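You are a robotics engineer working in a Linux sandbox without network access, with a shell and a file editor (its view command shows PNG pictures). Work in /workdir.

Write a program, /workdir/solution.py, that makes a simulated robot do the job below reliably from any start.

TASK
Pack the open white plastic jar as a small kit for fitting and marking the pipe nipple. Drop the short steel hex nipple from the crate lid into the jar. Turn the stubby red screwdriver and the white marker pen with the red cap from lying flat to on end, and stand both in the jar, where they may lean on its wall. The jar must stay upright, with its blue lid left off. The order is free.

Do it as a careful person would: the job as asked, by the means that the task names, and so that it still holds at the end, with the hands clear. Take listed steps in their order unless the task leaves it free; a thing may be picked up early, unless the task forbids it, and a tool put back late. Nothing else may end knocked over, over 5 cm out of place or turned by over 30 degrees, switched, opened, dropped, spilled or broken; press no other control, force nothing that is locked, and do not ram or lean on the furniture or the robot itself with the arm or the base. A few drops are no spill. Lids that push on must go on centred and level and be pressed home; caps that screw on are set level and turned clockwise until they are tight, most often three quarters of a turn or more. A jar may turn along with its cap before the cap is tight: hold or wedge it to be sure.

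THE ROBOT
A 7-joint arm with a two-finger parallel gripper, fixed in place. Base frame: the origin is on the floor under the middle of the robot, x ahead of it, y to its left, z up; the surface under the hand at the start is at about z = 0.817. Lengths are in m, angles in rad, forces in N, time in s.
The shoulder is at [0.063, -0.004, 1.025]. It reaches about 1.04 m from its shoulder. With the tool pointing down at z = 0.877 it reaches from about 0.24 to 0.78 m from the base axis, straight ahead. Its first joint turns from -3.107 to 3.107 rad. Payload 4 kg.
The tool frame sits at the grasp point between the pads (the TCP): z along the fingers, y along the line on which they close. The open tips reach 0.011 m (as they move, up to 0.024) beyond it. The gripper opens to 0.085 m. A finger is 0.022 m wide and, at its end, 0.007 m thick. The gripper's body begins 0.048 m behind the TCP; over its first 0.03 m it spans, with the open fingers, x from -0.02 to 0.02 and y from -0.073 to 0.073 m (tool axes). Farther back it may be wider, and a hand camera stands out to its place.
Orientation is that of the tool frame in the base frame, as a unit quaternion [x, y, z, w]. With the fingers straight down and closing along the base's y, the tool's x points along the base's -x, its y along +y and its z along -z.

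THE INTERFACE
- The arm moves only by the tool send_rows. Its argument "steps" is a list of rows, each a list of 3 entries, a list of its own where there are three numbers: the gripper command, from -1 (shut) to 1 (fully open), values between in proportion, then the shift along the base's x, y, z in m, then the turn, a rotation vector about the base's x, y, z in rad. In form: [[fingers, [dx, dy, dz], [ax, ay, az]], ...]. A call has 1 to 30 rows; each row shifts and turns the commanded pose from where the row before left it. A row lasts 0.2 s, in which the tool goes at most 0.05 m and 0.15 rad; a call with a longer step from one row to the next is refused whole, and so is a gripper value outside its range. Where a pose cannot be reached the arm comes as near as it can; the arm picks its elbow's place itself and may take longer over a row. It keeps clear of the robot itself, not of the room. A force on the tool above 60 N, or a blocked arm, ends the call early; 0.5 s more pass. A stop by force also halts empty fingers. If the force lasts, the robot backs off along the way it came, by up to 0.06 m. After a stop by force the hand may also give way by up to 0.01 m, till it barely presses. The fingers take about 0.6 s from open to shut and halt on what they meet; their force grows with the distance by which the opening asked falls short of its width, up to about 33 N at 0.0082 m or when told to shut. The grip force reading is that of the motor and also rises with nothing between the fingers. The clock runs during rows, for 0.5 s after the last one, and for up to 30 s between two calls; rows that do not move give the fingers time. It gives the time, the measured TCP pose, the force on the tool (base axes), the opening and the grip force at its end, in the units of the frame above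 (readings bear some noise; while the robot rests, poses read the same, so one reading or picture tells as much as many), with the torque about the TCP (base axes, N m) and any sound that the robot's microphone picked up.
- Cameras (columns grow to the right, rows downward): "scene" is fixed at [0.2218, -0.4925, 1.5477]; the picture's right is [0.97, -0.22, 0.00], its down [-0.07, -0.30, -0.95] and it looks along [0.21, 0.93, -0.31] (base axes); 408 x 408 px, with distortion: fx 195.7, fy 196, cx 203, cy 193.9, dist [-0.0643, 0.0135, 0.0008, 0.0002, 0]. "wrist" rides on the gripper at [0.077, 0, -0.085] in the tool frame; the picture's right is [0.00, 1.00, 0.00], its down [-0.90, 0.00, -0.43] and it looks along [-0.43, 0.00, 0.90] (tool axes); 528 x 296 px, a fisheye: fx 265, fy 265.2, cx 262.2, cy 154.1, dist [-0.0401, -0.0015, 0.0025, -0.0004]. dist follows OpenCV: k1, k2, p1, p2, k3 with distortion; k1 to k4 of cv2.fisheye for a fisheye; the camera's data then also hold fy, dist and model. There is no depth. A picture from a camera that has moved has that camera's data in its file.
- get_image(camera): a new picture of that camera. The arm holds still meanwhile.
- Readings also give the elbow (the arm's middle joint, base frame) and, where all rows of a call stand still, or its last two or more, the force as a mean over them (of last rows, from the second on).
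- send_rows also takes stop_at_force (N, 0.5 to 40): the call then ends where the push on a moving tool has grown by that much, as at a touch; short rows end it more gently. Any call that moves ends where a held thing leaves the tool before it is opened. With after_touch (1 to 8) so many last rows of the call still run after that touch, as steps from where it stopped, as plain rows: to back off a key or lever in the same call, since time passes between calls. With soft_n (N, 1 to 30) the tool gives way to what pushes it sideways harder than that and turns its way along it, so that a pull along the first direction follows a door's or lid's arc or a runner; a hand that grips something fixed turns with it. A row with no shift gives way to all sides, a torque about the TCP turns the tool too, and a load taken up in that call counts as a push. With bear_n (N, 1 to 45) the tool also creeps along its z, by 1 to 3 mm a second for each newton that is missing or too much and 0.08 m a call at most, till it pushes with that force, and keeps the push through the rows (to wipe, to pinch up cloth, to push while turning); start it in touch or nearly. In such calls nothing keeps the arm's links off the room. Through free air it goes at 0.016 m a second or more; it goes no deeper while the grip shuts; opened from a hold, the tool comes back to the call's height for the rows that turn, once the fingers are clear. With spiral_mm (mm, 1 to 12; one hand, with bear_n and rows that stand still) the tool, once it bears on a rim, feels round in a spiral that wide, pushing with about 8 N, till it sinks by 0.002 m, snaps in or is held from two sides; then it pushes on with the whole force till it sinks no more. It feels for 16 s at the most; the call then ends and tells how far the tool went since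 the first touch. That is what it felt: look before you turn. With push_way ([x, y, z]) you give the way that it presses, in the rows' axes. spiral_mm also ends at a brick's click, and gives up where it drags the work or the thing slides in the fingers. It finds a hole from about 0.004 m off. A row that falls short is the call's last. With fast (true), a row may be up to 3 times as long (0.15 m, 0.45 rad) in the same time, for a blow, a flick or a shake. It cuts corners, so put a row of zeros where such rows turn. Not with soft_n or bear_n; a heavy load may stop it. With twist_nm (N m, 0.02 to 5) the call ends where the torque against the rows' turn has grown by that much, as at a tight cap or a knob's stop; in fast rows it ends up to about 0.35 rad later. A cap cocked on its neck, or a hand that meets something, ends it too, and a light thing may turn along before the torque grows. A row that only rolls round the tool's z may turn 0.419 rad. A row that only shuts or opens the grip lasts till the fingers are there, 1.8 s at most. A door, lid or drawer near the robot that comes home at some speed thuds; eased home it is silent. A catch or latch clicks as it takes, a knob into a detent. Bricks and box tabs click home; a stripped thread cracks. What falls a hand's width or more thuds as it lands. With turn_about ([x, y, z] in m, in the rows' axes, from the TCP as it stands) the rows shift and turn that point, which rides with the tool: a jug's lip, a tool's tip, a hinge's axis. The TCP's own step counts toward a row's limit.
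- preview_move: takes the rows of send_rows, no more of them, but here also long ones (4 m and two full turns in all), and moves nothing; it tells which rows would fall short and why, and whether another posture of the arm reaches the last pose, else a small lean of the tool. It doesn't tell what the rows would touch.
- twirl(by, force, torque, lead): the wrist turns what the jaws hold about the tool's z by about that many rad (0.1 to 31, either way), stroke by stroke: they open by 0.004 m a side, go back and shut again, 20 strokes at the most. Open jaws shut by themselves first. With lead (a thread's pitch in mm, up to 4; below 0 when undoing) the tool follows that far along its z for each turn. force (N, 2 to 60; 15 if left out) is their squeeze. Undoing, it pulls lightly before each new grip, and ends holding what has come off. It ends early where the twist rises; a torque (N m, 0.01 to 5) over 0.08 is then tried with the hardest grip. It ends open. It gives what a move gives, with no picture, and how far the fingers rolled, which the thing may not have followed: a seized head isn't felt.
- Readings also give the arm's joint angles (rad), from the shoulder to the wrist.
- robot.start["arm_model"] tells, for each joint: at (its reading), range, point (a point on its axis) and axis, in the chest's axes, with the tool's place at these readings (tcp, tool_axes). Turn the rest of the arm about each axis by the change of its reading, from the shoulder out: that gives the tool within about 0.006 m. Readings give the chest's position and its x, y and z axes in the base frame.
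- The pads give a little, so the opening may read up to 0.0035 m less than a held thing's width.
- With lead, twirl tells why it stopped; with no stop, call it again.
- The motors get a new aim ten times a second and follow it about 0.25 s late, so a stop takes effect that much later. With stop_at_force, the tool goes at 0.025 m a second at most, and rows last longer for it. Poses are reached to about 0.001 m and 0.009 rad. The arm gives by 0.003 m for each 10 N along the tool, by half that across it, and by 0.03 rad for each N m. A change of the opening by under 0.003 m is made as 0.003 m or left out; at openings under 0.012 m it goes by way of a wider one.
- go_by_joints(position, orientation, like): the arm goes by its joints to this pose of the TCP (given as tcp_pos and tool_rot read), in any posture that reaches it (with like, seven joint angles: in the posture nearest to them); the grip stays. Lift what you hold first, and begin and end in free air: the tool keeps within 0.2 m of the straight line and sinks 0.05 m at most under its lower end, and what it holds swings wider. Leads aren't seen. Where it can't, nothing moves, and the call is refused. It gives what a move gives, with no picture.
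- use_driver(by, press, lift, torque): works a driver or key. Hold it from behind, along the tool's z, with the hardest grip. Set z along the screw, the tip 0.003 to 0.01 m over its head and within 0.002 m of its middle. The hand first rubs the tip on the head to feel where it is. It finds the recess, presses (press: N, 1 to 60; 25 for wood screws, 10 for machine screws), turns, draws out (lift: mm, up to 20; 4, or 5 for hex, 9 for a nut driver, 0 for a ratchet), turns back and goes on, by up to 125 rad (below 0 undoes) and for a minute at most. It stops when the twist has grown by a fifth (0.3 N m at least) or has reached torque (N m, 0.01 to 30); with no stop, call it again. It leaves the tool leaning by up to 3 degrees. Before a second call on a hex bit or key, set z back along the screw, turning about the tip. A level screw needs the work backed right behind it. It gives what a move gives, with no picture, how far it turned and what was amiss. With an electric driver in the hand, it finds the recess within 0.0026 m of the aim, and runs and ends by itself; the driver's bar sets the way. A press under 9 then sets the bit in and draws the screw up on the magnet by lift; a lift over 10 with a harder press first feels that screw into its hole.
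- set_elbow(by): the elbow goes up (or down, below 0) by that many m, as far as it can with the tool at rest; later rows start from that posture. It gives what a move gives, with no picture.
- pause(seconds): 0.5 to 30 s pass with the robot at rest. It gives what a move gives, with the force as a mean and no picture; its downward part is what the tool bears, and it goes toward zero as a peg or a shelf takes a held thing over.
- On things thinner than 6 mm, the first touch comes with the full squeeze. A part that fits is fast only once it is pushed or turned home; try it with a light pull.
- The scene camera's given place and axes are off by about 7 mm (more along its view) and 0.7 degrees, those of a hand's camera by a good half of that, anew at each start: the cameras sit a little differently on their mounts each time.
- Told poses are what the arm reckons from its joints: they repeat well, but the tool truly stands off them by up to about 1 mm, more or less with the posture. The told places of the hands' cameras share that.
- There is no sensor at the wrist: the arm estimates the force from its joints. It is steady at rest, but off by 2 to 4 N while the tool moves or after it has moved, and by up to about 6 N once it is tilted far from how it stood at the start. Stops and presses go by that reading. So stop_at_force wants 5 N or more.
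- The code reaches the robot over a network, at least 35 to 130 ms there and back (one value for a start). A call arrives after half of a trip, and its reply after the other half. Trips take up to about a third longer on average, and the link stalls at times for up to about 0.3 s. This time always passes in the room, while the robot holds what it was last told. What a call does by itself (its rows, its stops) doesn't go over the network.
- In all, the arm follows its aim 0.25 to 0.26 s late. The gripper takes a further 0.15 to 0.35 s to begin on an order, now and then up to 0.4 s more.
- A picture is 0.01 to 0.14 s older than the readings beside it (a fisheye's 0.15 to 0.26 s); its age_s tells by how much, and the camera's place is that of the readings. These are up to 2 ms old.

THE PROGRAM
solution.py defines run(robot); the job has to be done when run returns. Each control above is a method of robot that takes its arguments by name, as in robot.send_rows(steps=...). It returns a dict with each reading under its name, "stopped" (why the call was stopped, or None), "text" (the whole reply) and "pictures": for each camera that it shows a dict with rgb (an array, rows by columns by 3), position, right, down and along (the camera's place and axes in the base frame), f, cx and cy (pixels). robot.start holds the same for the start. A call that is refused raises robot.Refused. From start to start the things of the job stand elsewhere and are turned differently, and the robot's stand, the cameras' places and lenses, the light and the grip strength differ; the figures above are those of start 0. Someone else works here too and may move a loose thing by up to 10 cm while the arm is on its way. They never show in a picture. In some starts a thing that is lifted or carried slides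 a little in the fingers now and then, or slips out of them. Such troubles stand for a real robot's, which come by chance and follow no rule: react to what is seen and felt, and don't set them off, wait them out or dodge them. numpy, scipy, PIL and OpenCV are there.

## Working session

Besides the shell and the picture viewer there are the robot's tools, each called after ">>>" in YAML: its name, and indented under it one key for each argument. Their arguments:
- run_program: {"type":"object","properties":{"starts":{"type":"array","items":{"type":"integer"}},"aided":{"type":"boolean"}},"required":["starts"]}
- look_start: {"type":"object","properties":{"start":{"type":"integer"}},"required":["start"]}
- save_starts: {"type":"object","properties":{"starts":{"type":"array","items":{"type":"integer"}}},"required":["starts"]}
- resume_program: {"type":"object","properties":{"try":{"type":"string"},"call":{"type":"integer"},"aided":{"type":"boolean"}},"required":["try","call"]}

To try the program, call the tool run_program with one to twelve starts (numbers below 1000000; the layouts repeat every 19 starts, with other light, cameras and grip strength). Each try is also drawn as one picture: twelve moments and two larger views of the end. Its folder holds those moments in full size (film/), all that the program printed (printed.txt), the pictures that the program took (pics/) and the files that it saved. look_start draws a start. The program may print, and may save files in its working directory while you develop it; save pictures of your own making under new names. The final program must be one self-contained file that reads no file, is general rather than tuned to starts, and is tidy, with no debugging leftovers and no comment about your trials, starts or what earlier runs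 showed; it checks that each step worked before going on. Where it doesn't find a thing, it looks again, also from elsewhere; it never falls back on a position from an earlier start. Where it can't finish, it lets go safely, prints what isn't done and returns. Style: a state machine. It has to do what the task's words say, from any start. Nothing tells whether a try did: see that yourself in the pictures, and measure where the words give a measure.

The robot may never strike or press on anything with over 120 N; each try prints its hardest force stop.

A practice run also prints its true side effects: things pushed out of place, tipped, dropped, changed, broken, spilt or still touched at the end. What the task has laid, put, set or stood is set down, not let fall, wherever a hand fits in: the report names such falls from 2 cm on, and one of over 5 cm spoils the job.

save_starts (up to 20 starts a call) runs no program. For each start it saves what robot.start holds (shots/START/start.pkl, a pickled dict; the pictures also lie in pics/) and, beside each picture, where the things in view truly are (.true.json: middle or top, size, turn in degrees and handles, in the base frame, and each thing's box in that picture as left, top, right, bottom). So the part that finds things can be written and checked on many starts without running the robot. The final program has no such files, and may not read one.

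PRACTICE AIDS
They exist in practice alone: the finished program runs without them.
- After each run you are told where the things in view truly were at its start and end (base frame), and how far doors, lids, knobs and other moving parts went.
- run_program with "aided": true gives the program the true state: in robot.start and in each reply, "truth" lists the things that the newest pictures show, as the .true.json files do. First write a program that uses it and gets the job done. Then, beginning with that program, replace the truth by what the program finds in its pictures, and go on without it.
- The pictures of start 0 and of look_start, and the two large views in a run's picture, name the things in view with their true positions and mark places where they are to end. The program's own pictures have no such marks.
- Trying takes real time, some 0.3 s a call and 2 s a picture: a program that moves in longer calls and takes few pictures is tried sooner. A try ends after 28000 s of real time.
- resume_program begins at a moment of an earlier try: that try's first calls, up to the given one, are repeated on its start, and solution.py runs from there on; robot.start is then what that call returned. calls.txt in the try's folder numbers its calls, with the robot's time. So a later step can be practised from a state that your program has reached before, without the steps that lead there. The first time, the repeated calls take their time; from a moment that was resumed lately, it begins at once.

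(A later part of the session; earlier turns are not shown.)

```bash
cd /workdir; python3 -c "
import json
for s in range(6,19):
    T={}
    for c in ('scene','wrist'):
        for t in json.load(open(f'shots/{s}/pics/000_{c}.true.json'))['things']:
            T.setdefault(t['name'],dict(t,cams=''))['cams']+=c[0]
    print(s)
    for n,t in T.items(): print('   ',n,[v for k,v in t.items() if k not in('name','box')])
"
```

```text
6
    steel hex nipple [[0.181, -0.632, 0.81], [0.024, 0.021, 0.037], -2.0, 90, [0.8, 0.821], 'sw']
    white parts jar [[0.282, -0.286, 0.861], [0.088, 0.088, 0.088], -95.0, 0, [0.817, 0.905], 'sw']
    stubby screwdriver [[0.089, -0.242, 0.833], [0.095, 0.036, 0.033], 57.0, 0, [0.817, 0.85], [[0.075, -0.264, 0.833]], 'sw']
    marker pen [[0.37, -0.361, 0.826], [0.018, 0.018, 0.123], 180.0, 90, [0.815, 0.836], 'sw']
    53 mm O-ring [[0.182, -0.516, 0.804], [0.053, 0.052, 0.004], 180.0, 0, [0.801, 0.806], 'sw']
    45 mm O-ring [[0.196, -0.525, 0.808], [0.045, 0.044, 0.005], 180.0, 0, [0.806, 0.811], 'sw']
    flat flange gasket [[0.185, -0.517, 0.801], [0.055, 0.052, 0.001], 180.0, 0, [0.8, 0.801], 'sw']
    marker cap [[0.369, -0.309, 0.825], [0.02, 0.018, 0.043], 180.0, 90, [0.814, 0.837], 'sw']
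    9 x 16 x 3.5 mm stem seal [[0.191, -0.522, 0.803], [0.016, 0.015, 0.004], 180.0, 0, [0.801, 0.805], 'sw']
    o-ring bag [[0.185, -0.545, 0.804], [[0.224, -0.614, 0.801], [0.238, -0.478, 0.801], [0.154, -0.476, 0.801], [0.128, -0.6, 0.818]], 0.825, 'sw']
    small o-ring bag [[0.185, -0.57, 0.802], [[0.155, -0.588, 0.803], [0.211, -0.589, 0.801], [0.212, -0.552, 0.801], [0.156, -0.551, 0.801]], 0.808, 'sw']
    28 x 50 x 5 mm rod seal [[0.296, -0.528, 0.804], [0.05, 0.049, 0.005], -180.0, 0, [0.802, 0.807], 'sw']
    46 mm O-ring [[0.299, -0.549, 0.815], [0.046, 0.045, 0.003], 179.0, 0, [0.814, 0.817], 'sw']
    14 mm O-ring [[0.177, -0.577, 0.803], [0.014, 0.014, 0.004], -180.0, 3, [0.8, 0.805], 'sw']
    28 x 50 x 7 mm rod seal [[0.293, -0.546, 0.81], [0.05, 0.049, 0.007], 180.0, 0, [0.807, 0.814], 'sw']
    grey rubber washer [[0.294, -0.534, 0.801], [0.047, 0.045, 0.001], 180.0, 0, [0.8, 0.802], 'sw']
7
    steel hex nipple [[0.682, 0.231, 0.81], [0.024, 0.021, 0.037], 88.0, 90, [0.8, 0.821], 'sw']
    white parts jar [[0.291, 0.243, 0.861], [0.088, 0.088, 0.088], -67.0, 0, [0.817, 0.905], 'sw']
    stubby screwdriver [[0.279, -0.113, 0.833], [0.095, 0.036, 0.033], -3.0, 0, [0.817, 0.85], [[0.253, -0.112, 0.833]], 'sw']
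    marker pen [[0.411, 0.42, 0.826], [0.018, 0.018, 0.123], -90.0, 90, [0.815, 0.836], 'sw']
    marker cap [[0.359, 0.419, 0.825], [0.02, 0.018, 0.043], -90.0, 90, [0.814, 0.837], 'sw']
8
    steel hex nipple [[0.682, 0.231, 0.81], [0.024, 0.021, 0.037], 88.0, 90, [0.8, 0.821], 'sw']
    white parts jar [[0.274, 0.28, 0.861], [0.088, 0.088, 0.088], -63.0, 0, [0.817, 0.905], 'sw']
    stubby screwdriver [[0.313, 0.072, 0.833], [0.095, 0.036, 0.033], -54.0, 0, [0.817, 0.85], [[0.298, 0.093, 0.833]], 'sw']
    marker pen [[0.411, 0.42, 0.826], [0.018, 0.018, 0.123], -90.0, 90, [0.815, 0.836], 'sw']
    marker cap [[0.359, 0.419, 0.825], [0.02, 0.018, 0.043], -90.0, 90, [0.814, 0.837], 'sw']
    45 mm O-ring [[0.574, 0.246, 0.808], [0.045, 0.044, 0.005], -90.0, 0, [0.806, 0.811], 'sw']
    53 mm O-ring [[0.566, 0.233, 0.804], [0.053, 0.052, 0.004], -90.0, 0, [0.801, 0.806], 'sw']
    flat flange gasket [[0.567, 0.235, 0.801], [0.055, 0.052, 0.001], -90.0, 0, [0.8, 0.801], 'sw']
    o-ring bag [[0.595, 0.235, 0.804], [[0.664, 0.274, 0.801], [0.528, 0.288, 0.801], [0.526, 0.204, 0.801], [0.65, 0.178, 0.818]], 0.825, 'sw']
    28 x 50 x 5 mm rod seal [[0.578, 0.347, 0.804], [0.05, 0.049, 0.005], -90.0, 0, [0.802, 0.807], 'sw']
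    46 mm O-ring [[0.599, 0.349, 0.815], [0.046, 0.045, 0.003], -91.0, 0, [0.814, 0.817], 'sw']
    28 x 50 x 7 mm rod seal [[0.596, 0.343, 0.81], [0.05, 0.049, 0.007], -90.0, 0, [0.807, 0.814], 'sw']
    grey rubber washer [[0.584, 0.345, 0.801], [0.047, 0.045, 0.001], -90.0, 0, [0.8, 0.802], 'sw']
    small o-ring bag [[0.62, 0.235, 0.802], [[0.638, 0.205, 0.803], [0.639, 0.262, 0.801], [0.602, 0.262, 0.801], [0.601, 0.206, 0.801]], 0.808, 'sw']
    rod seal bag [[0.596, 0.337, 0.805], [[0.667, 0.386, 0.8], [0.523, 0.381, 0.801], [0.528, 0.297, 0.801], [0.659, 0.283, 0.801]], 0.834, 'sw']
    64 mm O-ring [[0.571, 0.427, 0.817], [0.064, 0.062, 0.003], -90.0, 0, [0.815, 0.819], 'sw']
9
    steel hex nipple [[0.732, 0.231, 0.81], [0.024, 0.021, 0.037], 88.0, 90, [0.8, 0.821], 'sw']
    white parts jar [[0.351, 0.32, 0.861], [0.088, 0.088, 0.088], 1.0, 0, [0.817, 0.905], 'sw']
    stubby screwdriver [[0.513, 0.271, 0.833], [0.095, 0.036, 0.033], 126.0, 0, [0.817, 0.85], [[0.528, 0.25, 0.833]], 'sw']
    marker pen [[0.461, 0.42, 0.826], [0.018, 0.018, 0.123], -90.0, 90, [0.815, 0.836], 'sw']
10
    steel hex nipple [[0.732, 0.231, 0.81], [0.024, 0.021, 0.037], 88.0, 90, [0.8, 0.821], 'sw']
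    white parts jar [[0.317, 0.326, 0.861], [0.088, 0.088, 0.088], -167.0, 0, [0.817, 0.905], 'sw']
    stubby screwdriver [[0.47, 0.28, 0.833], [0.095, 0.036, 0.033], -84.0, 0, [0.817, 0.85], [[0.467, 0.306, 0.833]], 'sw']
    marker pen [[0.461, 0.42, 0.826], [0.018, 0.018, 0.123], -90.0, 90, [0.815, 0.836], 'sw']
    marker cap [[0.409, 0.419, 0.825], [0.02, 0.018, 0.043], -90.0, 90, [0.814, 0.837], 'sw']
11
    steel hex nipple [[0.632, 0.281, 0.81], [0.024, 0.021, 0.037], 88.0, 90, [0.8, 0.821], 'sw']
    white parts jar [[0.272, 0.215, 0.861], [0.088, 0.088, 0.088], -131.0, 0, [0.817, 0.905], 'sw']
    stubby screwdriver [[0.399, 0.241, 0.833], [0.095, 0.036, 0.033], -174.0, 0, [0.817, 0.85], [[0.425, 0.244, 0.833]], 'sw']
    marker pen [[0.361, 0.47, 0.826], [0.018, 0.018, 0.123], -90.0, 90, [0.815, 0.836], 'sw']
    53 mm O-ring [[0.516, 0.283, 0.804], [0.053, 0.052, 0.004], -90.0, 0, [0.801, 0.806], 'sw']
    45 mm O-ring [[0.524, 0.296, 0.808], [0.045, 0.044, 0.005], -90.0, 0, [0.806, 0.811], 'sw']
    flat flange gasket [[0.517, 0.285, 0.801], [0.055, 0.052, 0.001], -90.0, 0, [0.8, 0.801], 'sw']
    9 x 16 x 3.5 mm stem seal [[0.522, 0.291, 0.803], [0.016, 0.015, 0.004], -90.0, 0, [0.801, 0.805], 'sw']
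    o-ring bag [[0.545, 0.285, 0.804], [[0.614, 0.324, 0.801], [0.478, 0.338, 0.801], [0.476, 0.254, 0.801], [0.6, 0.228, 0.818]], 0.825, 'sw']
    small o-ring bag [[0.57, 0.285, 0.802], [[0.588, 0.255, 0.803], [0.589, 0.312, 0.801], [0.552, 0.312, 0.801], [0.551, 0.256, 0.801]], 0.808, 'sw']
    46 mm O-ring [[0.549, 0.399, 0.815], [0.046, 0.045, 0.003], -91.0, 0, [0.814, 0.817], 'sw']
    28 x 50 x 7 mm rod seal [[0.546, 0.393, 0.81], [0.05, 0.049, 0.007], -90.0, 0, [0.807, 0.814], 'sw']
    28 x 50 x 5 mm rod seal [[0.528, 0.397, 0.804], [0.05, 0.049, 0.005], -90.0, 0, [0.802, 0.807], 'sw']
    rod seal bag [[0.546, 0.387, 0.805], [[0.617, 0.436, 0.8], [0.473, 0.431, 0.801], [0.478, 0.347, 0.801], [0.609, 0.333, 0.801]], 0.834, 'sw']
    grey rubber washer [[0.534, 0.395, 0.801], [0.047, 0.045, 0.001], -90.0, 0, [0.8, 0.802], 'sw']
    push-in elbow [[0.639, 0.333, 0.812], [0.041, 0.024, 0.047], 177.0, 92, [0.799, 0.825], 'sw']
12
    steel hex nipple [[0.632, 0.231, 0.81], [0.024, 0.021, 0.037], 88.0, 90, [0.8, 0.821], 'sw']
    white parts jar [[0.32, 0.232, 0.861], [0.088, 0.088, 0.088], 124.0, 0, [0.817, 0.905], 'sw']
    stubby screwdriver [[0.416, 0.027, 0.833], [0.095, 0.036, 0.033], -32.0, 0, [0.817, 0.85], [[0.394, 0.041, 0.833]], 'sw']
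    marker pen [[0.361, 0.42, 0.826], [0.018, 0.018, 0.123], -90.0, 90, [0.815, 0.836], 'sw']
    marker cap [[0.309, 0.419, 0.825], [0.02, 0.018, 0.043], -90.0, 90, [0.814, 0.837], 'sw']
13
    steel hex nipple [[0.632, 0.181, 0.81], [0.024, 0.021, 0.037], 88.0, 90, [0.8, 0.821], 'sw']
    white parts jar [[0.293, 0.247, 0.861], [0.088, 0.088, 0.088], -1.0, 0, [0.817, 0.905], 'sw']
    stubby screwdriver [[0.405, 0.205, 0.833], [0.095, 0.036, 0.033], -160.0, 0, [0.817, 0.85], [[0.429, 0.214, 0.833]], 'sw']
    marker pen [[0.361, 0.37, 0.826], [0.018, 0.018, 0.123], -90.0, 90, [0.815, 0.836], 'sw']
    marker cap [[0.309, 0.369, 0.825], [0.02, 0.018, 0.043], -90.0, 90, [0.814, 0.837], 'sw']
    43 x 59 x 6.5 mm piston seal [[0.515, 0.376, 0.812], [0.059, 0.058, 0.006], -90.0, 0, [0.809, 0.815], 'sw']
    64 mm O-ring [[0.521, 0.377, 0.817], [0.064, 0.062, 0.003], -90.0, 0, [0.815, 0.819], 'sw']
    28 x 50 x 5 mm rod seal [[0.528, 0.297, 0.804], [0.05, 0.049, 0.005], -90.0, 0, [0.802, 0.807], 'sw']
    45 mm O-ring [[0.524, 0.196, 0.808], [0.045, 0.044, 0.005], -90.0, 0, [0.806, 0.811], 'sw']
    53 mm O-ring [[0.516, 0.183, 0.804], [0.053, 0.052, 0.004], -90.0, 0, [0.801, 0.806], 'sw']
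    grey rubber diaphragm [[0.517, 0.376, 0.801], [0.065, 0.065, 0.002], -90.0, 0, [0.8, 0.802], 'sw']
    42 x 65 x 7 mm piston seal [[0.523, 0.375, 0.805], [0.065, 0.063, 0.007], -90.0, 0, [0.802, 0.809], 'sw']
    46 mm O-ring [[0.549, 0.299, 0.815], [0.046, 0.045, 0.003], -91.0, 0, [0.814, 0.817], 'sw']
    flat flange gasket [[0.517, 0.185, 0.801], [0.055, 0.052, 0.001], -90.0, 0, [0.8, 0.801], 'sw']
    grey rubber washer [[0.534, 0.295, 0.801], [0.047, 0.045, 0.001], -90.0, 0, [0.8, 0.802], 'sw']
    28 x 50 x 7 mm rod seal [[0.546, 0.293, 0.81], [0.05, 0.049, 0.007], -90.0, 0, [0.807, 0.814], 'sw']
14
    steel hex nipple [[0.682, 0.282, 0.81], [0.024, 0.021, 0.037], 88.0, 90, [0.8, 0.821], 'sw']
    white parts jar [[0.274, 0.346, 0.861], [0.088, 0.088, 0.088], -151.0, 0, [0.817, 0.905], 'sw']
    stubby screwdriver [[0.472, 0.323, 0.833], [0.095, 0.036, 0.033], -70.0, 0, [0.817, 0.85], [[0.463, 0.347, 0.833]], 'sw']
    marker pen [[0.411, 0.47, 0.826], [0.018, 0.018, 0.123], -90.0, 90, [0.815, 0.836], 'sw']
    53 mm O-ring [[0.566, 0.283, 0.804], [0.053, 0.052, 0.004], -90.0, 0, [0.801, 0.806], 'sw']
    flat flange gasket [[0.566, 0.285, 0.801], [0.055, 0.052, 0.001], -90.0, 0, [0.8, 0.801], 'sw']
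    45 mm O-ring [[0.574, 0.296, 0.808], [0.045, 0.044, 0.005], -90.0, 0, [0.806, 0.811], 'sw']
    o-ring bag [[0.595, 0.285, 0.804], [[0.664, 0.324, 0.801], [0.528, 0.338, 0.801], [0.526, 0.254, 0.801], [0.65, 0.228, 0.818]], 0.825, 'sw']
    adjustable spanner [[0.59, 0.01, 0.808], [0.208, 0.056, 0.015], -65.0, 0, [0.8, 0.815], [[0.575, 0.044, 0.805]], 'sw']
    small o-ring bag [[0.62, 0.285, 0.802], [[0.638, 0.256, 0.803], [0.639, 0.312, 0.801], [0.602, 0.312, 0.801], [0.601, 0.256, 0.801]], 0.808, 'sw']
    28 x 50 x 7 mm rod seal [[0.596, 0.394, 0.81], [0.05, 0.049, 0.007], -90.0, 0, [0.807, 0.814], 'sw']
    28 x 50 x 5 mm rod seal [[0.578, 0.397, 0.804], [0.05, 0.049, 0.005], -90.0, 0, [0.802, 0.807], 'sw']
    46 mm O-ring [[0.599, 0.399, 0.815], [0.046, 0.045, 0.003], -91.0, 0, [0.814, 0.817], 'sw']
    rod seal bag [[0.596, 0.387, 0.805], [[0.666, 0.436, 0.8], [0.523, 0.431, 0.801], [0.528, 0.347, 0.801], [0.659, 0.333, 0.801]], 0.834, 'sw']
    grey rubber washer [[0.584, 0.395, 0.801], [0.047, 0.045, 0.001], -90.0, 0, [0.8, 0.802], 'sw']
15
    steel hex nipple [[0.682, 0.231, 0.81], [0.024, 0.021, 0.037], 88.0, 90, [0.8, 0.821], 'sw']
    white parts jar [[0.3, 0.303, 0.861], [0.088, 0.088, 0.088], 49.0, 0, [0.817, 0.905], 'sw']
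    stubby screwdriver [[0.466, -0.009, 0.833], [0.095, 0.036, 0.033], 59.0, 0, [0.817, 0.85], [[0.453, -0.031, 0.833]], 'sw']
    marker pen [[0.411, 0.42, 0.826], [0.018, 0.018, 0.123], -90.0, 90, [0.815, 0.836], 'sw']
    53 mm O-ring [[0.566, 0.233, 0.804], [0.053, 0.052, 0.004], -90.0, 0, [0.801, 0.806], 'sw']
    45 mm O-ring [[0.574, 0.246, 0.808], [0.045, 0.044, 0.005], -90.0, 0, [0.806, 0.811], 'sw']
    flat flange gasket [[0.567, 0.235, 0.801], [0.055, 0.052, 0.001], -90.0, 0, [0.8, 0.801], 'sw']
    marker cap [[0.359, 0.419, 0.825], [0.02, 0.018, 0.043], -90.0, 90, [0.814, 0.837], 'sw']
    o-ring bag [[0.595, 0.235, 0.804], [[0.664, 0.274, 0.801], [0.528, 0.288, 0.801], [0.526, 0.204, 0.801], [0.65, 0.178, 0.818]], 0.825, 'sw']
    small o-ring bag [[0.62, 0.235, 0.802], [[0.638, 0.205, 0.803], [0.639, 0.262, 0.801], [0.602, 0.262, 0.801], [0.601, 0.206, 0.801]], 0.808, 'sw']
    28 x 50 x 5 mm rod seal [[0.578, 0.347, 0.804], [0.05, 0.049, 0.005], -90.0, 0, [0.802, 0.807], 'sw']
    46 mm O-ring [[0.599, 0.349, 0.815], [0.046, 0.045, 0.003], -91.0, 0, [0.814, 0.817], 'sw']
    28 x 50 x 7 mm rod seal [[0.596, 0.343, 0.81], [0.05, 0.049, 0.007], -90.0, 0, [0.807, 0.814], 'sw']
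    grey rubber washer [[0.584, 0.345, 0.801], [0.047, 0.045, 0.001], -90.0, 0, [0.8, 0.802], 'sw']
    rod seal bag [[0.596, 0.337, 0.805], [[0.667, 0.386, 0.8], [0.523, 0.381, 0.801], [0.528, 0.297, 0.801], [0.659, 0.283, 0.801]], 0.834, 'sw']
    64 mm O-ring [[0.571, 0.427, 0.817], [0.064, 0.062, 0.003], -90.0, 0, [0.815, 0.819], 'sw']
16
    steel hex nipple [[0.732, 0.231, 0.81], [0.024, 0.021, 0.037], 88.0, 90, [0.8, 0.821], 'sw']
    white parts jar [[0.376, 0.162, 0.861], [0.088, 0.088, 0.088], -15.0, 0, [0.817, 0.905], 'sw']
    stubby screwdriver [[0.464, -0.035, 0.833], [0.095, 0.036, 0.033], -88.0, 0, [0.817, 0.85], [[0.463, -0.009, 0.833]], 'sw']
    marker pen [[0.461, 0.42, 0.826], [0.018, 0.018, 0.123], -90.0, 90, [0.815, 0.836], 'sw']
    marker cap [[0.409, 0.419, 0.825], [0.02, 0.018, 0.043], -90.0, 90, [0.814, 0.837], 'sw']
17
    steel hex nipple [[0.682, 0.181, 0.81], [0.024, 0.021, 0.037], 88.0, 90, [0.8, 0.821], 'sw']
    white parts jar [[0.276, 0.166, 0.861], [0.088, 0.088, 0.088], -92.0, 0, [0.817, 0.905], 'sw']
    stubby screwdriver [[0.376, -0.124, 0.833], [0.095, 0.036, 0.033], -151.0, 0, [0.817, 0.85], [[0.399, -0.112, 0.833]], 'sw']
    marker pen [[0.411, 0.37, 0.826], [0.018, 0.018, 0.123], -90.0, 90, [0.815, 0.836], 'sw']
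    marker cap [[0.359, 0.369, 0.825], [0.02, 0.018, 0.043], -90.0, 90, [0.814, 0.837], 'sw']
    45 mm O-ring [[0.574, 0.196, 0.808], [0.045, 0.044, 0.005], -90.0, 0, [0.806, 0.811], 'sw']
    53 mm O-ring [[0.566, 0.183, 0.804], [0.053, 0.052, 0.004], -90.0, 0, [0.801, 0.806], 'sw']
    28 x 50 x 5 mm rod seal [[0.578, 0.297, 0.804], [0.05, 0.049, 0.005], -90.0, 0, [0.802, 0.807], 'sw']
    flat flange gasket [[0.567, 0.185, 0.801], [0.055, 0.052, 0.001], -90.0, 0, [0.8, 0.801], 'sw']
    46 mm O-ring [[0.599, 0.299, 0.815], [0.046, 0.045, 0.003], -91.0, 0, [0.814, 0.817], 'sw']
    28 x 50 x 7 mm rod seal [[0.596, 0.293, 0.81], [0.05, 0.049, 0.007], -90.0, 0, [0.807, 0.814], 'sw']
    64 mm O-ring [[0.571, 0.377, 0.817], [0.064, 0.062, 0.003], -90.0, 0, [0.815, 0.819], 'sw']
    43 x 59 x 6.5 mm piston seal [[0.565, 0.376, 0.812], [0.059, 0.058, 0.006], -90.0, 0, [0.809, 0.815], 'sw']
    grey rubber washer [[0.584, 0.295, 0.801], [0.047, 0.045, 0.001], -90.0, 0, [0.8, 0.802], 'sw']
    rod seal bag [[0.596, 0.287, 0.805], [[0.667, 0.336, 0.8], [0.523, 0.331, 0.801], [0.528, 0.247, 0.801], [0.659, 0.233, 0.801]], 0.834, 'sw']
    o-ring bag [[0.595, 0.185, 0.804], [[0.664, 0.224, 0.801], [0.528, 0.238, 0.801], [0.526, 0.154, 0.801], [0.65, 0.128, 0.818]], 0.825, 'sw']
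18
    steel hex nipple [[0.682, 0.231, 0.81], [0.024, 0.021, 0.037], 88.0, 90, [0.8, 0.821], 'sw']
    white parts jar [[0.275, 0.266, 0.861], [0.088, 0.088, 0.088], 106.0, 0, [0.817, 0.905], 'sw']
    stubby screwdriver [[0.36, -0.027, 0.833], [0.095, 0.036, 0.033], 144.0, 0, [0.817, 0.85], [[0.381, -0.042, 0.833]], 'sw']
    marker pen [[0.411, 0.42, 0.826], [0.018, 0.018, 0.123], -90.0, 90, [0.815, 0.836], 'sw']
    adjustable spanner [[0.59, -0.04, 0.808], [0.208, 0.056, 0.015], -65.0, 0, [0.8, 0.815], [[0.575, -0.006, 0.805]], 'sw']
    steel parts dish [[0.73, -0.17, 0.821], [0.15, 0.146, 0.042], -90.0, 0, [0.8, 0.842], 'sw']
    rag [[0.618, -0.343, 0.813], [[0.704, -0.404, 0.801], [0.655, -0.277, 0.806], [0.522, -0.307, 0.81], [0.573, -0.454, 0.822]], 0.84, [[0.635, -0.334, 0.801], [0.704, -0.404, 0.801], [0.573, -0.454, 0.822], [0.535, -0.306, 0.801]], 0.49, 'sw']
    pressure switch [[0.77, -0.05, 0.83], [0.031, 0.029, 0.06], -90.0, 0, [0.8, 0.86], 'sw']
```

```bash
cd /workdir; python3 -c "
import pickle, numpy as np, cv2
ims=[]
for s in range(19):
    d=pickle.load(open(f'shots/{s}/start.pkl','rb'))
    im=d['pictures']['scene']['rgb'].copy()
    cv2.putText(im,str(s),(5,20),0,0.7,(255,255,0),2)
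    ims.append(im)
ims.append(np.zeros_like(ims[0]))
g=np.vstack([np.hstack(ims[i:i+4]) for i in range(0,12,4)])
cv2.imwrite(f'tmp/s0.png',g[:,:,::-1])
"
```

```text
(no output)
```

View /workdir/tmp/s0.png

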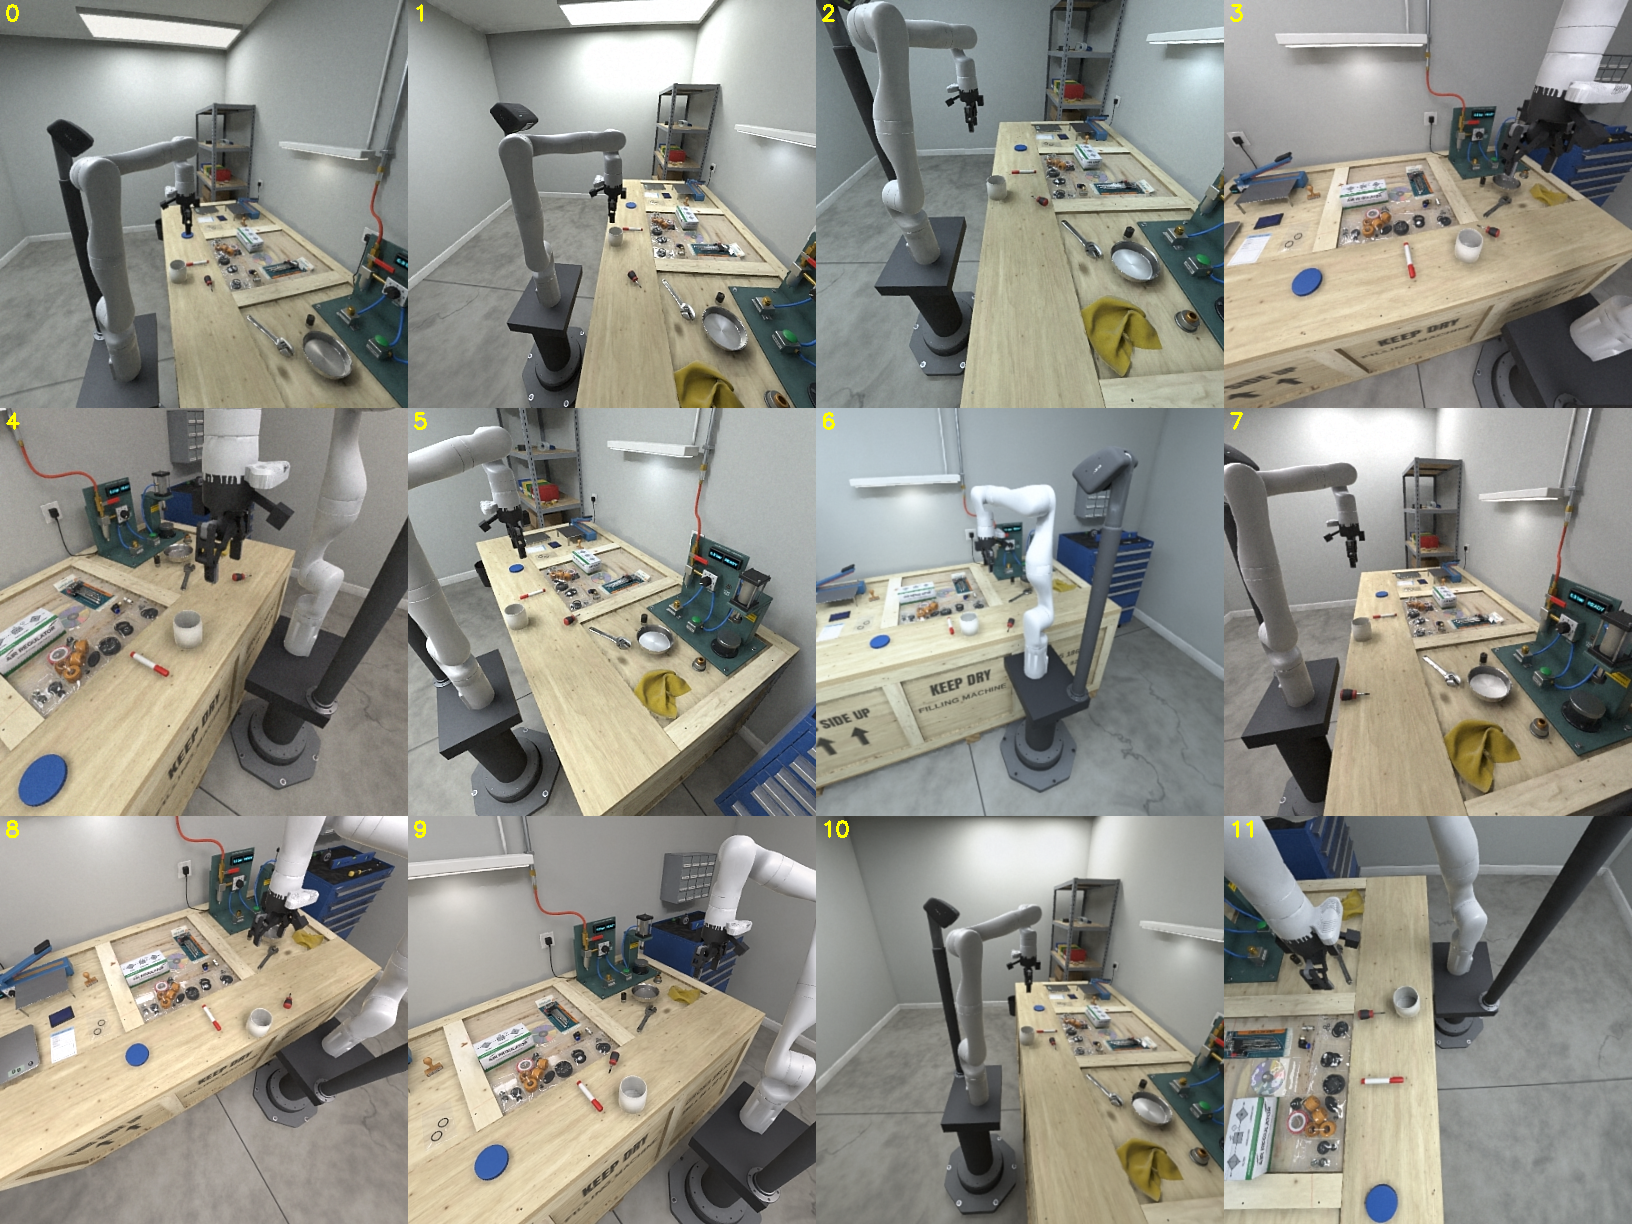

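```bash
cd /workdir; cat > explib.py <<'EOF'
import numpy as np, pickle, os
from scipy.spatial.transform import Rotation as Rot
def tool_rot(az, tilt):
    """az: heading of the tool's -x when pointing down; tilt>0 swings the fingers toward the heading."""
    return (Rot.from_euler('z',az)*Rot.from_euler('y',-tilt)).as_matrix()@np.diag([-1.,1,-1])
class Arm:
    def __init__(s,robot):
        s.r=robot; s.last=robot.start; s.g=1.0; s.log=[]
    @property
    def p(s): return np.array(s.last['tcp_pos'])
    @property
    def R(s): return Rot.from_quat(s.last['tool_rot']).as_matrix()
    def move(s,p=None,R=None,step=0.045,**kw):
        p=s.p if p is None else np.array(p); R=s.R if R is None else R
        d=p-s.p; w=Rot.from_matrix(R@s.R.T).as_rotvec()
        n=int(max(1,np.ceil(np.linalg.norm(d)/step),np.ceil(np.linalg.norm(w)/0.14)))
        rows=[[s.g,(d/n).tolist(),(w/n).tolist()]]*n
        for i in range(0,n,30):
            s.last=s.r.send_rows(steps=rows[i:i+30],**kw)
            if s.last['stopped']: print('stopped',s.last['stopped']); break
        print('move err',np.round(s.p-p,4),np.round(Rot.from_matrix(R@s.R.T).magnitude(),4),'F',s.last['contact_force'],'w',s.last['grip_width'],s.last['grasp_force'],'q',s.last['joint angles'])
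        return s.last
    def grip(s,g):
        s.g=g; s.last=s.r.send_rows(steps=[[g,[0,0,0],[0,0,0]]]); print('grip',g,s.last['grip_width'],s.last['grasp_force']); return s.last
    def snap(s,cam='wrist',tag=''):
        r=s.r.get_image(camera=cam)
        rec=dict(tag=tag,cam=cam,pic=r['pictures'][cam],tcp=s.p,R=s.R,truth=r.get('truth'),w=s.last['grip_width'],keys=list(r.keys()))
        s.log.append(rec); return r
    def save(s,name='log.pkl'):
        pickle.dump(s.log,open(name,'wb'))
def truth(r,name):
    T=r['truth']
    if isinstance(T,dict): T=T.get('things',T)
    for t in T:
        if t['name']==name: return t
EOF
cat > exp1.py <<'EOF'
def run(robot):
    a=Arm(robot)
    print(robot.start['truth'])
    T={n:np.array(truth(robot.start,n)['centre']) for n in ['steel hex nipple','white parts jar','stubby screwdriver','marker pen']}
    def look(c,az,elev,dist,tag):
        R=tool_rot(az,np.radians(elev-25.5))
        along=R@np.array([-0.43,0,0.903])
        p=c-dist*along-R@np.array([0.077,0,-0.085])
        r=a.move(p,R)
        print(r['text'], list(r.get('pictures',{}).keys()))
        r=a.snap(tag=tag)
        return r
    r=look(T['steel hex nipple'],0,0,0.25,'nip'); print(r['text'],r.keys())
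    look(T['steel hex nipple'],0,10,0.15,'nip')
    look(T['steel hex nipple'],0,25.5,0.15,'nip')
    a.move(a.p+[0,0,0.12])
    look(T['stubby screwdriver'],0,0,0.25,'sd')
    look(T['stubby screwdriver'],0,5,0.15,'sd')
    a.move(a.p+[0,0,0.12])
    look(T['marker pen'],np.pi/2,0,0.25,'pen')
    look(T['marker pen'],np.pi/2,5,0.17,'pen')
    a.move(a.p+[0,0,0.12])
    look(T['white parts jar'],np.pi/2,0,0.25,'jar')
    look(T['white parts jar'],np.pi/2,25,0.21,'jar')
    a.snap('scene')
    a.save()
EOF
cat explib.py exp1.py > solution.py
```

```text
(no output)
```

>>> run_program:
  starts: [0]
  aided: true

```text
start 0: the program ran to its end; ended at 19 s after 22 calls; force stops 0; side effects: none; picture: runs/003_start0/film.png
truly, at the start (base frame, m): steel hex nipple middle [0.682, 0.231, 0.81], turned 88.0 degrees; white parts jar middle [0.286, 0.333, 0.861], turned -153.0 degrees; stubby screwdriver middle [0.43, 0.246, 0.833], turned -86.0 degrees; marker pen middle [0.411, 0.42, 0.826], turned -90.0 degrees; marker cap middle [0.359, 0.419, 0.825], turned -90.0 degrees
truly, at the end (base frame, m): steel hex nipple middle [0.682, 0.231, 0.81], turned 88.0 degrees; white parts jar middle [0.286, 0.333, 0.861], turned -153.0 degrees; stubby screwdriver middle [0.43, 0.246, 0.833], turned -86.0 degrees; marker pen middle [0.411, 0.42, 0.826], turned -90.0 degrees; marker cap middle [0.359, 0.419, 0.825], turned -90.0 degrees; 28 x 50 x 5 mm rod seal middle [0.578, 0.347, 0.804], turned -90.0 degrees; 53 mm O-ring middle [0.566, 0.233, 0.804], turned -90.0 degrees; 43 x 59 x 6.5 mm piston seal middle [0.565, 0.426, 0.812], turned -90.0 degrees; flat flange gasket middle [0.567, 0.235, 0.801], turned -90.0 degrees; 45 mm O-ring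 middle [0.574, 0.246, 0.808], turned -90.0 degrees; 9 x 16 x 3.5 mm stem seal middle [0.572, 0.241, 0.803], turned -90.0 degrees; 64 mm O-ring middle [0.571, 0.427, 0.817], turned -90.0 degrees; grey rubber washer middle [0.584, 0.345, 0.801], turned -90.0 degrees; grey rubber diaphragm middle [0.567, 0.426, 0.801], turned -90.0 degrees; 42 x 65 x 7 mm piston seal middle [0.573, 0.425, 0.805], turned -90.0 degrees; 28 x 50 x 7 mm rod seal middle [0.596, 0.343, 0.81], turned -90.0 degrees
t: [-0.503, 0.839, -0.115, -0.174]
contact_force: [-0.6, -1.1, -0.7]
torque: [0.01, -0.11, 0.11]
grip_width: 0.0852
grasp_force: 0.1
joint angles: [0.646, 1.065, -0.925, 0.656, 0.761, 2.053, 3.061]
elbow: [0.3571, 0.214, 1.233]
out of reach, approached as far as the arm can: row 9 (row 9: joint 6, 7 at its end (1 is at the shoulder); short by 0.013 m and 0.087 rad)
joints allow a turn about the tool's z of: [6.283, 0.0]
chest position: [-0.0, 0.0, 1.0248]
chest axes: [[1.0, 0.0, 0.0], [0.0, 1.0, 0.0], [0.0, 0.0, 1.0]] []
move err [ 0.0095 -0.045   0.064 ] 0.3695 F [-1.8, -1.8, 1.5] w 0.0852 0.1 q [0.627, 1.138, -1.169, 0.716, 0.977, 2.051, 3.061]
time: 14.7
tcp_pos: [0.4205, 0.4026, 0.9528]
tool_rot: [-0.554, 0.809, -0.117, -0.158]
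contact_force: [-1.8, -1.8, 1.5]
torque: [-0.07, -0.19, 0.06]
grip_width: 0.0852
grasp_force: 0.1
joint angles: [0.627, 1.138, -1.169, 0.716, 0.977, 2.051, 3.061]
elbow: [0.3728, 0.2151, 1.2069]
out of reach, approached as far as the arm can: row 2 (row 2: joint 6, 7 at its end (1 is at the shoulder); short by 0.026 m and 0.122 rad)
joints allow a turn about the tool's z of: [6.283, 0.0]
chest position: [-0.0, 0.0, 1.0248]
chest axes: [[1.0, 0.0, 0.0], [0.0, 1.0, 0.0], [0.0, 0.0, 1.0]] []
move err [-0.0018 -0.0006 -0.111 ] 0.0087 F [-0.6, -1.3, 0.8] w 0.0852 0.0 q [0.623, 1.122, -1.173, 0.719, 0.969, 2.054, 3.058]
move err [-0.0005 -0.0007 -0.0002] 0.0129 F [-0.2, -1.0, 0.9] w 0.0852 0.0 q [0.628, 0.942, -1.283, 1.206, 0.822, 2.007, 2.96]
time: 17.0
tcp_pos: [0.2855, 0.3654, 1.001]
tool_rot: [-0.689, 0.69, -0.161, -0.152]
contact_force: [-0.2, -1.0, 0.9]
torque: [0.2, -0.02, 0.02]
grip_width: 0.0852
grasp_force: 0.0
joint angles: [0.628, 0.942, -1.283, 1.206, 0.822, 2.007, 2.96]
elbow: [0.338, 0.1902, 1.277]
joints allow a turn about the tool's z of: [6.283, 0.0]
chest position: [0.0001, 0.0, 1.0248]
chest axes: [[1.0, 0.0, -0.0001], [0.0, 1.0, 0.0], [0.0001, 0.0, 1.0]] []
move err [0.0003 0.0005 0.0001] 0.0086 F [-0.8, -0.3, 0.5] w 0.0852 0.0 q [0.113, 0.855, -1.58, 1.752, 0.852, 1.468, 2.883]
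time: 18.4
tcp_pos: [0.2863, 0.3211, 0.9658]
tool_rot: [-0.706, 0.708, -0.002, -0.007]
contact_force: [-0.8, -0.3, 0.5]
torque: [-0.02, -0.01, -0.04]
grip_width: 0.0852
grasp_force: 0.0
joint angles: [0.113, 0.855, -1.58, 1.752, 0.852, 1.468, 2.883]
elbow: [0.372, 0.0239, 1.306]
joints allow a turn about the tool's z of: [6.283, -0.524]
chest position: [-0.0, 0.0, 1.0248]
chest axes: [[1.0, 0.0, 0.0], [0.0, 1.0, 0.0], [0.0, 0.0, 1.0]] []
```

```bash
cd /workdir; ls -R runs/003_start0 | head -70; cat runs/003_start0/calls.txt; head -c 5000 runs/003_start0/printed.txt
```

```text
runs/003_start0:
calls.txt
film
film.png
log.pkl
pics
printed.txt
solution.py

runs/003_start0/film:
00_0s.png
01_0s.png
02_5s.png
03_5s.png
04_11s.png
05_11s.png
06_17s.png
07_17s.png
08_19s.png
09_19s.png
10_19s.png
11_19s.png

runs/003_start0/pics:
000_scene.json
000_scene.png
000_wrist.json
000_wrist.png
002_wrist.json
002_wrist.png
004_wrist.json
004_wrist.png
007_wrist.json
007_wrist.png
010_wrist.json
010_wrist.png
012_wrist.json
012_wrist.png
016_wrist.json
016_wrist.png
018_wrist.json
018_wrist.png
022_wrist.json
022_wrist.png
024_wrist.json
024_wrist.png
025_scene.json
025_scene.png
1 2.6 s send_rows
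2 2.7 s get_image
3 3.8 s send_rows
4 3.9 s get_image
5 5.4 s send_rows
6 5.5 s get_image
7 6.7 s send_rows
8 8.6 s send_rows
9 8.6 s get_image
10 9.8 s send_rows
11 9.9 s get_image
12 11.1 s send_rows
13 13.6 s send_rows
14 13.7 s get_image
15 14.7 s send_rows
16 14.8 s get_image
17 15.6 s send_rows
18 17.0 s send_rows
19 17.0 s get_image
20 18.4 s send_rows
21 18.5 s get_image
22 18.6 s get_image
[{'name': 'steel hex nipple', 'centre': [0.682, 0.231, 0.81], 'size': [0.024, 0.021, 0.037], 'yaw': 88.0, 'tilt': 90, 'foot_top_z': [0.8, 0.821]}, {'name': 'white parts jar', 'centre': [0.286, 0.333, 0.861], 'size': [0.088, 0.088, 0.088], 'yaw': -153.0, 'tilt': 0, 'foot_top_z': [0.817, 0.905]}, {'name': 'stubby screwdriver', 'centre': [0.43, 0.246, 0.833], 'size': [0.095, 0.036, 0.033], 'yaw': -86.0, 'tilt': 0, 'foot_top_z': [0.817, 0.85], 'handles': [[0.428, 0.272, 0.833]]}, {'name': 'marker pen', 'centre': [0.411, 0.42, 0.826], 'size': [0.018, 0.018, 0.123], 'yaw': -90.0, 'tilt': 90, 'foot_top_z': [0.815, 0.836]}, {'name': 'marker cap', 'centre': [0.359, 0.419, 0.825], 'size': [0.02, 0.018, 0.043], 'yaw': -90.0, 'tilt': 90, 'foot_top_z': [0.814, 0.837]}]
move err [-0.1251 -0.0105  0.0714] 0.146 F [-1.0, -1.6, -0.1] w 0.0852 0.1 q [0.312, 0.991, -0.136, 0.387, -0.005, 2.044, 2.738]
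time: 2.6
tcp_pos: [0.59, 0.2205, 1.0216]
tool_rot: [-0.001, 0.989, 0.001, -0.149]
contact_force: [-1.0, -1.6, -0.1]
torque: [0.08, -0.17, 0.0]
grip_width: 0.0852
grasp_force: 0.1
joint angles: [0.312, 0.991, -0.136, 0.387, -0.005, 2.044, 2.738]
elbow: [0.3959, 0.103, 1.2562]
out of reach, approached as far as the arm can: row 8 (row 8: joint 6 at its end (1 is at the shoulder); short by 0.019 m and 0.017 rad)
joints allow a turn about the tool's z of: [5.76, -0.349]
chest position: [-0.0, 0.0, 1.0248]
chest axes: [[1.0, 0.0, 0.0], [0.0, 1.0, 0.0], [0.0, 0.0, 1.0]] []
taken dict_keys(['stopped', 'text', 'taken', 'truth', 'pictures'])
move err [-0.0791 -0.0076  0.1076] 0.0189 F [-0.1, -1.3, -0.2] w 0.0852 0.1 q [0.314, 1.164, -0.124, 0.195, 0.007, 2.053, 2.768]
time: 3.8
tcp_pos: [0.6284, 0.2234, 0.9629]
tool_rot: [-0.002, 0.99, 0.001, -0.144]
contact_force: [-0.1, -1.3, -0.2]
torque: [0.03, 0.13, -0.03]
grip_width: 0.0852
grasp_force: 0.1
joint angles: [0.314, 1.164, -0.124, 0.195, 0.007, 2.053, 2.768]
elbow: [0.429, 0.1142, 1.192]
out of reach, approached as far as the arm can: row 2 (row 2: joint 6 at its end (1 is at the shoulder); short by 0.011 m and 0.0 rad)
joints allow a turn about the tool's z of: [5.934, -0.175]
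chest position: [-0.0, 0.0, 1.0248]
chest axes: [[1.0, 0.0, 0.0], [0.0, 1.0, 0.0], [0.0, 0.0, 1.0]] []
move err [ 0.0003  0.     -0.0002] 0.004 F [-1.0, 0.2, 0.2] w 0.0852 0.0 q [0.298, 1.066, -0.164, 0.703, 0.147, 1.379, 2.731]
time: 5.4
tcp_pos: [0.6948, 0.231, 0.8603]
tool_rot: [0.002, 1.0, 0.0, 0.0]
contact_force: [-1.0, 0.2, 0.2]
torque: [-0.12, 0.07, 0.03]
grip_width: 0.0852
grasp_force: 0.0
joint angles: [0.298, 1.066, -0.164, 0.703, 0.147, 1.379, 2.731]
elbow: [0.413, 0.1031, 1.229]
joints allow a turn about the tool's z of: [6.109, -0.349]
chest position: [-0.0, 0.0, 1.0248]
chest axes: [[1.0, 0.0, 0.0], [0.0, 1.0, 0.0], [0.0, 0.0, 1.0]] []
move err [-0.0003  0.0001  0.0006] 0.0045 F [0.8, -0.5, -1.1] w 0.0852 0.1 q [0.321, 1.056, -0.169, 0.337, 0.148, 1.749, 2.759]
move err [0.0002 0.0002 0.0005] 0.0021 F [-0.6, -0.7, 1.3] w 0.0852 0.1 q [0.3, 0.768, -0.276, 1.073, -0.035, 1.705, 2.606]
time: 8.6
tcp_pos: [0.4633, 0.2462, 0.9737]
tool_rot: [0.0, 0.975, 0.001, -0.221]
contact_force: [-0.6, -0.7, 1.3]
torque: [0.12, -0.14, 0.07]
grip_width: 0.0852
grasp_force: 0.1
joint angles: [0.3, 0.768, -0.276, 1.073, -0.035, 1.705, 2.606]
elbow: [0.34, 0.081, 1.329]
joints allow a turn about the tool's z of: [6.283, -1.047]
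chest position: [-0.0, 0.0, 1.0248]
chest axes: [[1.0, 0.0, 0.0], [0.0, 1.0, 0.0], [0.0, 0.0, 1.0]] []
move err [ 0.      0.0003 -0.0009] 0.0035 F [-0.4, 0.2, 0.5] w 0.0852 0.1 q [0.304, 0.799, -0.276, 1.321, 0.021, 1.356, 2.606]
time: 9.8
tcp_pos: [0.4594, 0.2463, 0.875]
tool_rot: [-0.001, 0.984, -0.001, -0.179]
contact_force: [-0.4, 0.2, 0.5]
torque: [-0.14, -0.03, 0.1]
grip_width: 0.0852
grasp_force: 0.1
joint angles: [0.304, 0.799, -0.276, 1.321, 0.021, 1.356, 2.606]
elbow: [0.348, 0.0841, 1.3189]
joints allow a turn about the tool's z of: [6.283, -1.222]
chest position: [-0.0, 0.0, 1.0248]
chest axes: [[1.0, 0.0, 0.0], [0.0, 1.0, 0.0], [0.0, 0.0, 1.0]] []
move err [ 0.0003 -0.0003  0.    ] 0.0048 F [-0.5, -1.0, -1.1] w 0.0852 0.0 q [0.311, 0.681, -0.278, 1.134, -0.01, 1.651, 2.587]
move err [ 0.013  -0.0638  0.0084] 0.4876 F [-0.6, -1.1, -0.7] w 0.0852 0.1 q [0.646, 1.065, -0.925, 0.656, 0.761, 2.053, 3.061]
time: 13.6
tcp_pos: [0.424, 0.3893, 0.9746]
tool_rot: [-0.503, 0.839, -0.115, -0.174]
contact_force: [-0.6, -1.1, -0.7]
torque: [0.01, -0.11, 0.11]
grip_width: 0.0852
grasp_force: 0.1
joint angles: [0.646, 1.065, -0.925, 0.656, 0.761, 2.053, 3.061]
elbow: [0.3571, 0.214, 1.233]
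out of reach, approached as far as the arm can: row 9 (row 9: joint 6, 7 at its end (1 is at the shoulder); short by 0.013 m and 0.087 rad)
joints allow a turn about the tool's z of: [6.283, 0.0]
chest position: [-0.0, 0.0, 1.0248]
chest axes: [[1.0, 0.0, 0.0], [0.0, 1.0, 0.0], [0.0, 0.0, 1.0]] []
move err [ 0.0095 -0.045   0.064 ] 0.3695 F [-1.8, -1.8, 1.5] w 0.0852 0.1 q [0.627, 1.138, -1.169, 0.716, 0.977, 2.0
```

View /workdir/runs/003_start0/film.png

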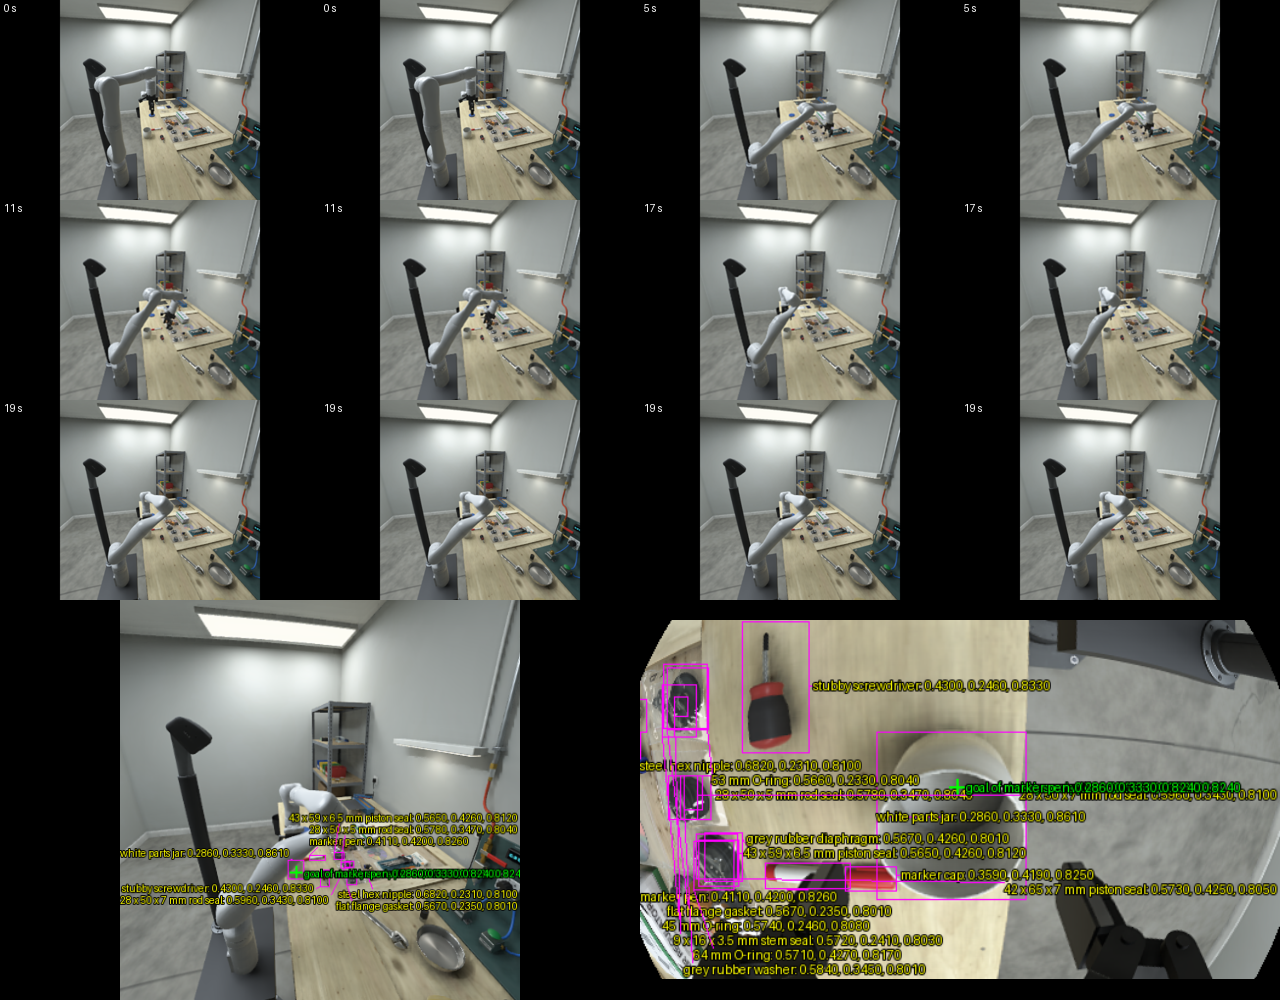

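```bash
cd /workdir; cat > tools.py <<'EOF'
import numpy as np, cv2, pickle, json, glob
def sheet(ims,name,cols=3,scale=1,labels=None):
    ims=[cv2.resize(np.ascontiguousarray(i),None,fx=scale,fy=scale,interpolation=cv2.INTER_CUBIC) if scale!=1 else np.ascontiguousarray(i).copy() for i in ims]
    ims=[np.dstack([i]*3) if i.ndim==2 else i for i in ims]
    h=max(i.shape[0] for i in ims); w=max(i.shape[1] for i in ims)
    out=np.zeros((h*((len(ims)+cols-1)//cols),w*cols,3),np.uint8)
    for k,i in enumerate(ims):
        cv2.putText(i,str(k if labels is None else labels[k]),(3,14),0,0.5,(255,255,0),1)
        out[k//cols*h:k//cols*h+i.shape[0],k%cols*w:k%cols*w+i.shape[1]]=i
    cv2.imwrite(name,out[:,:,::-1])
EOF
python3 -c "
from tools import *
L=pickle.load(open('runs/003_start0/log.pkl','rb'))
sheet([l['pic']['rgb'] for l in L[:9]],'tmp/a.png')
sheet([L[2]['pic']['rgb'],L[4]['pic']['rgb']],'tmp/b.png',cols=1,scale=2.5)
"
```

```text
(no output)
```

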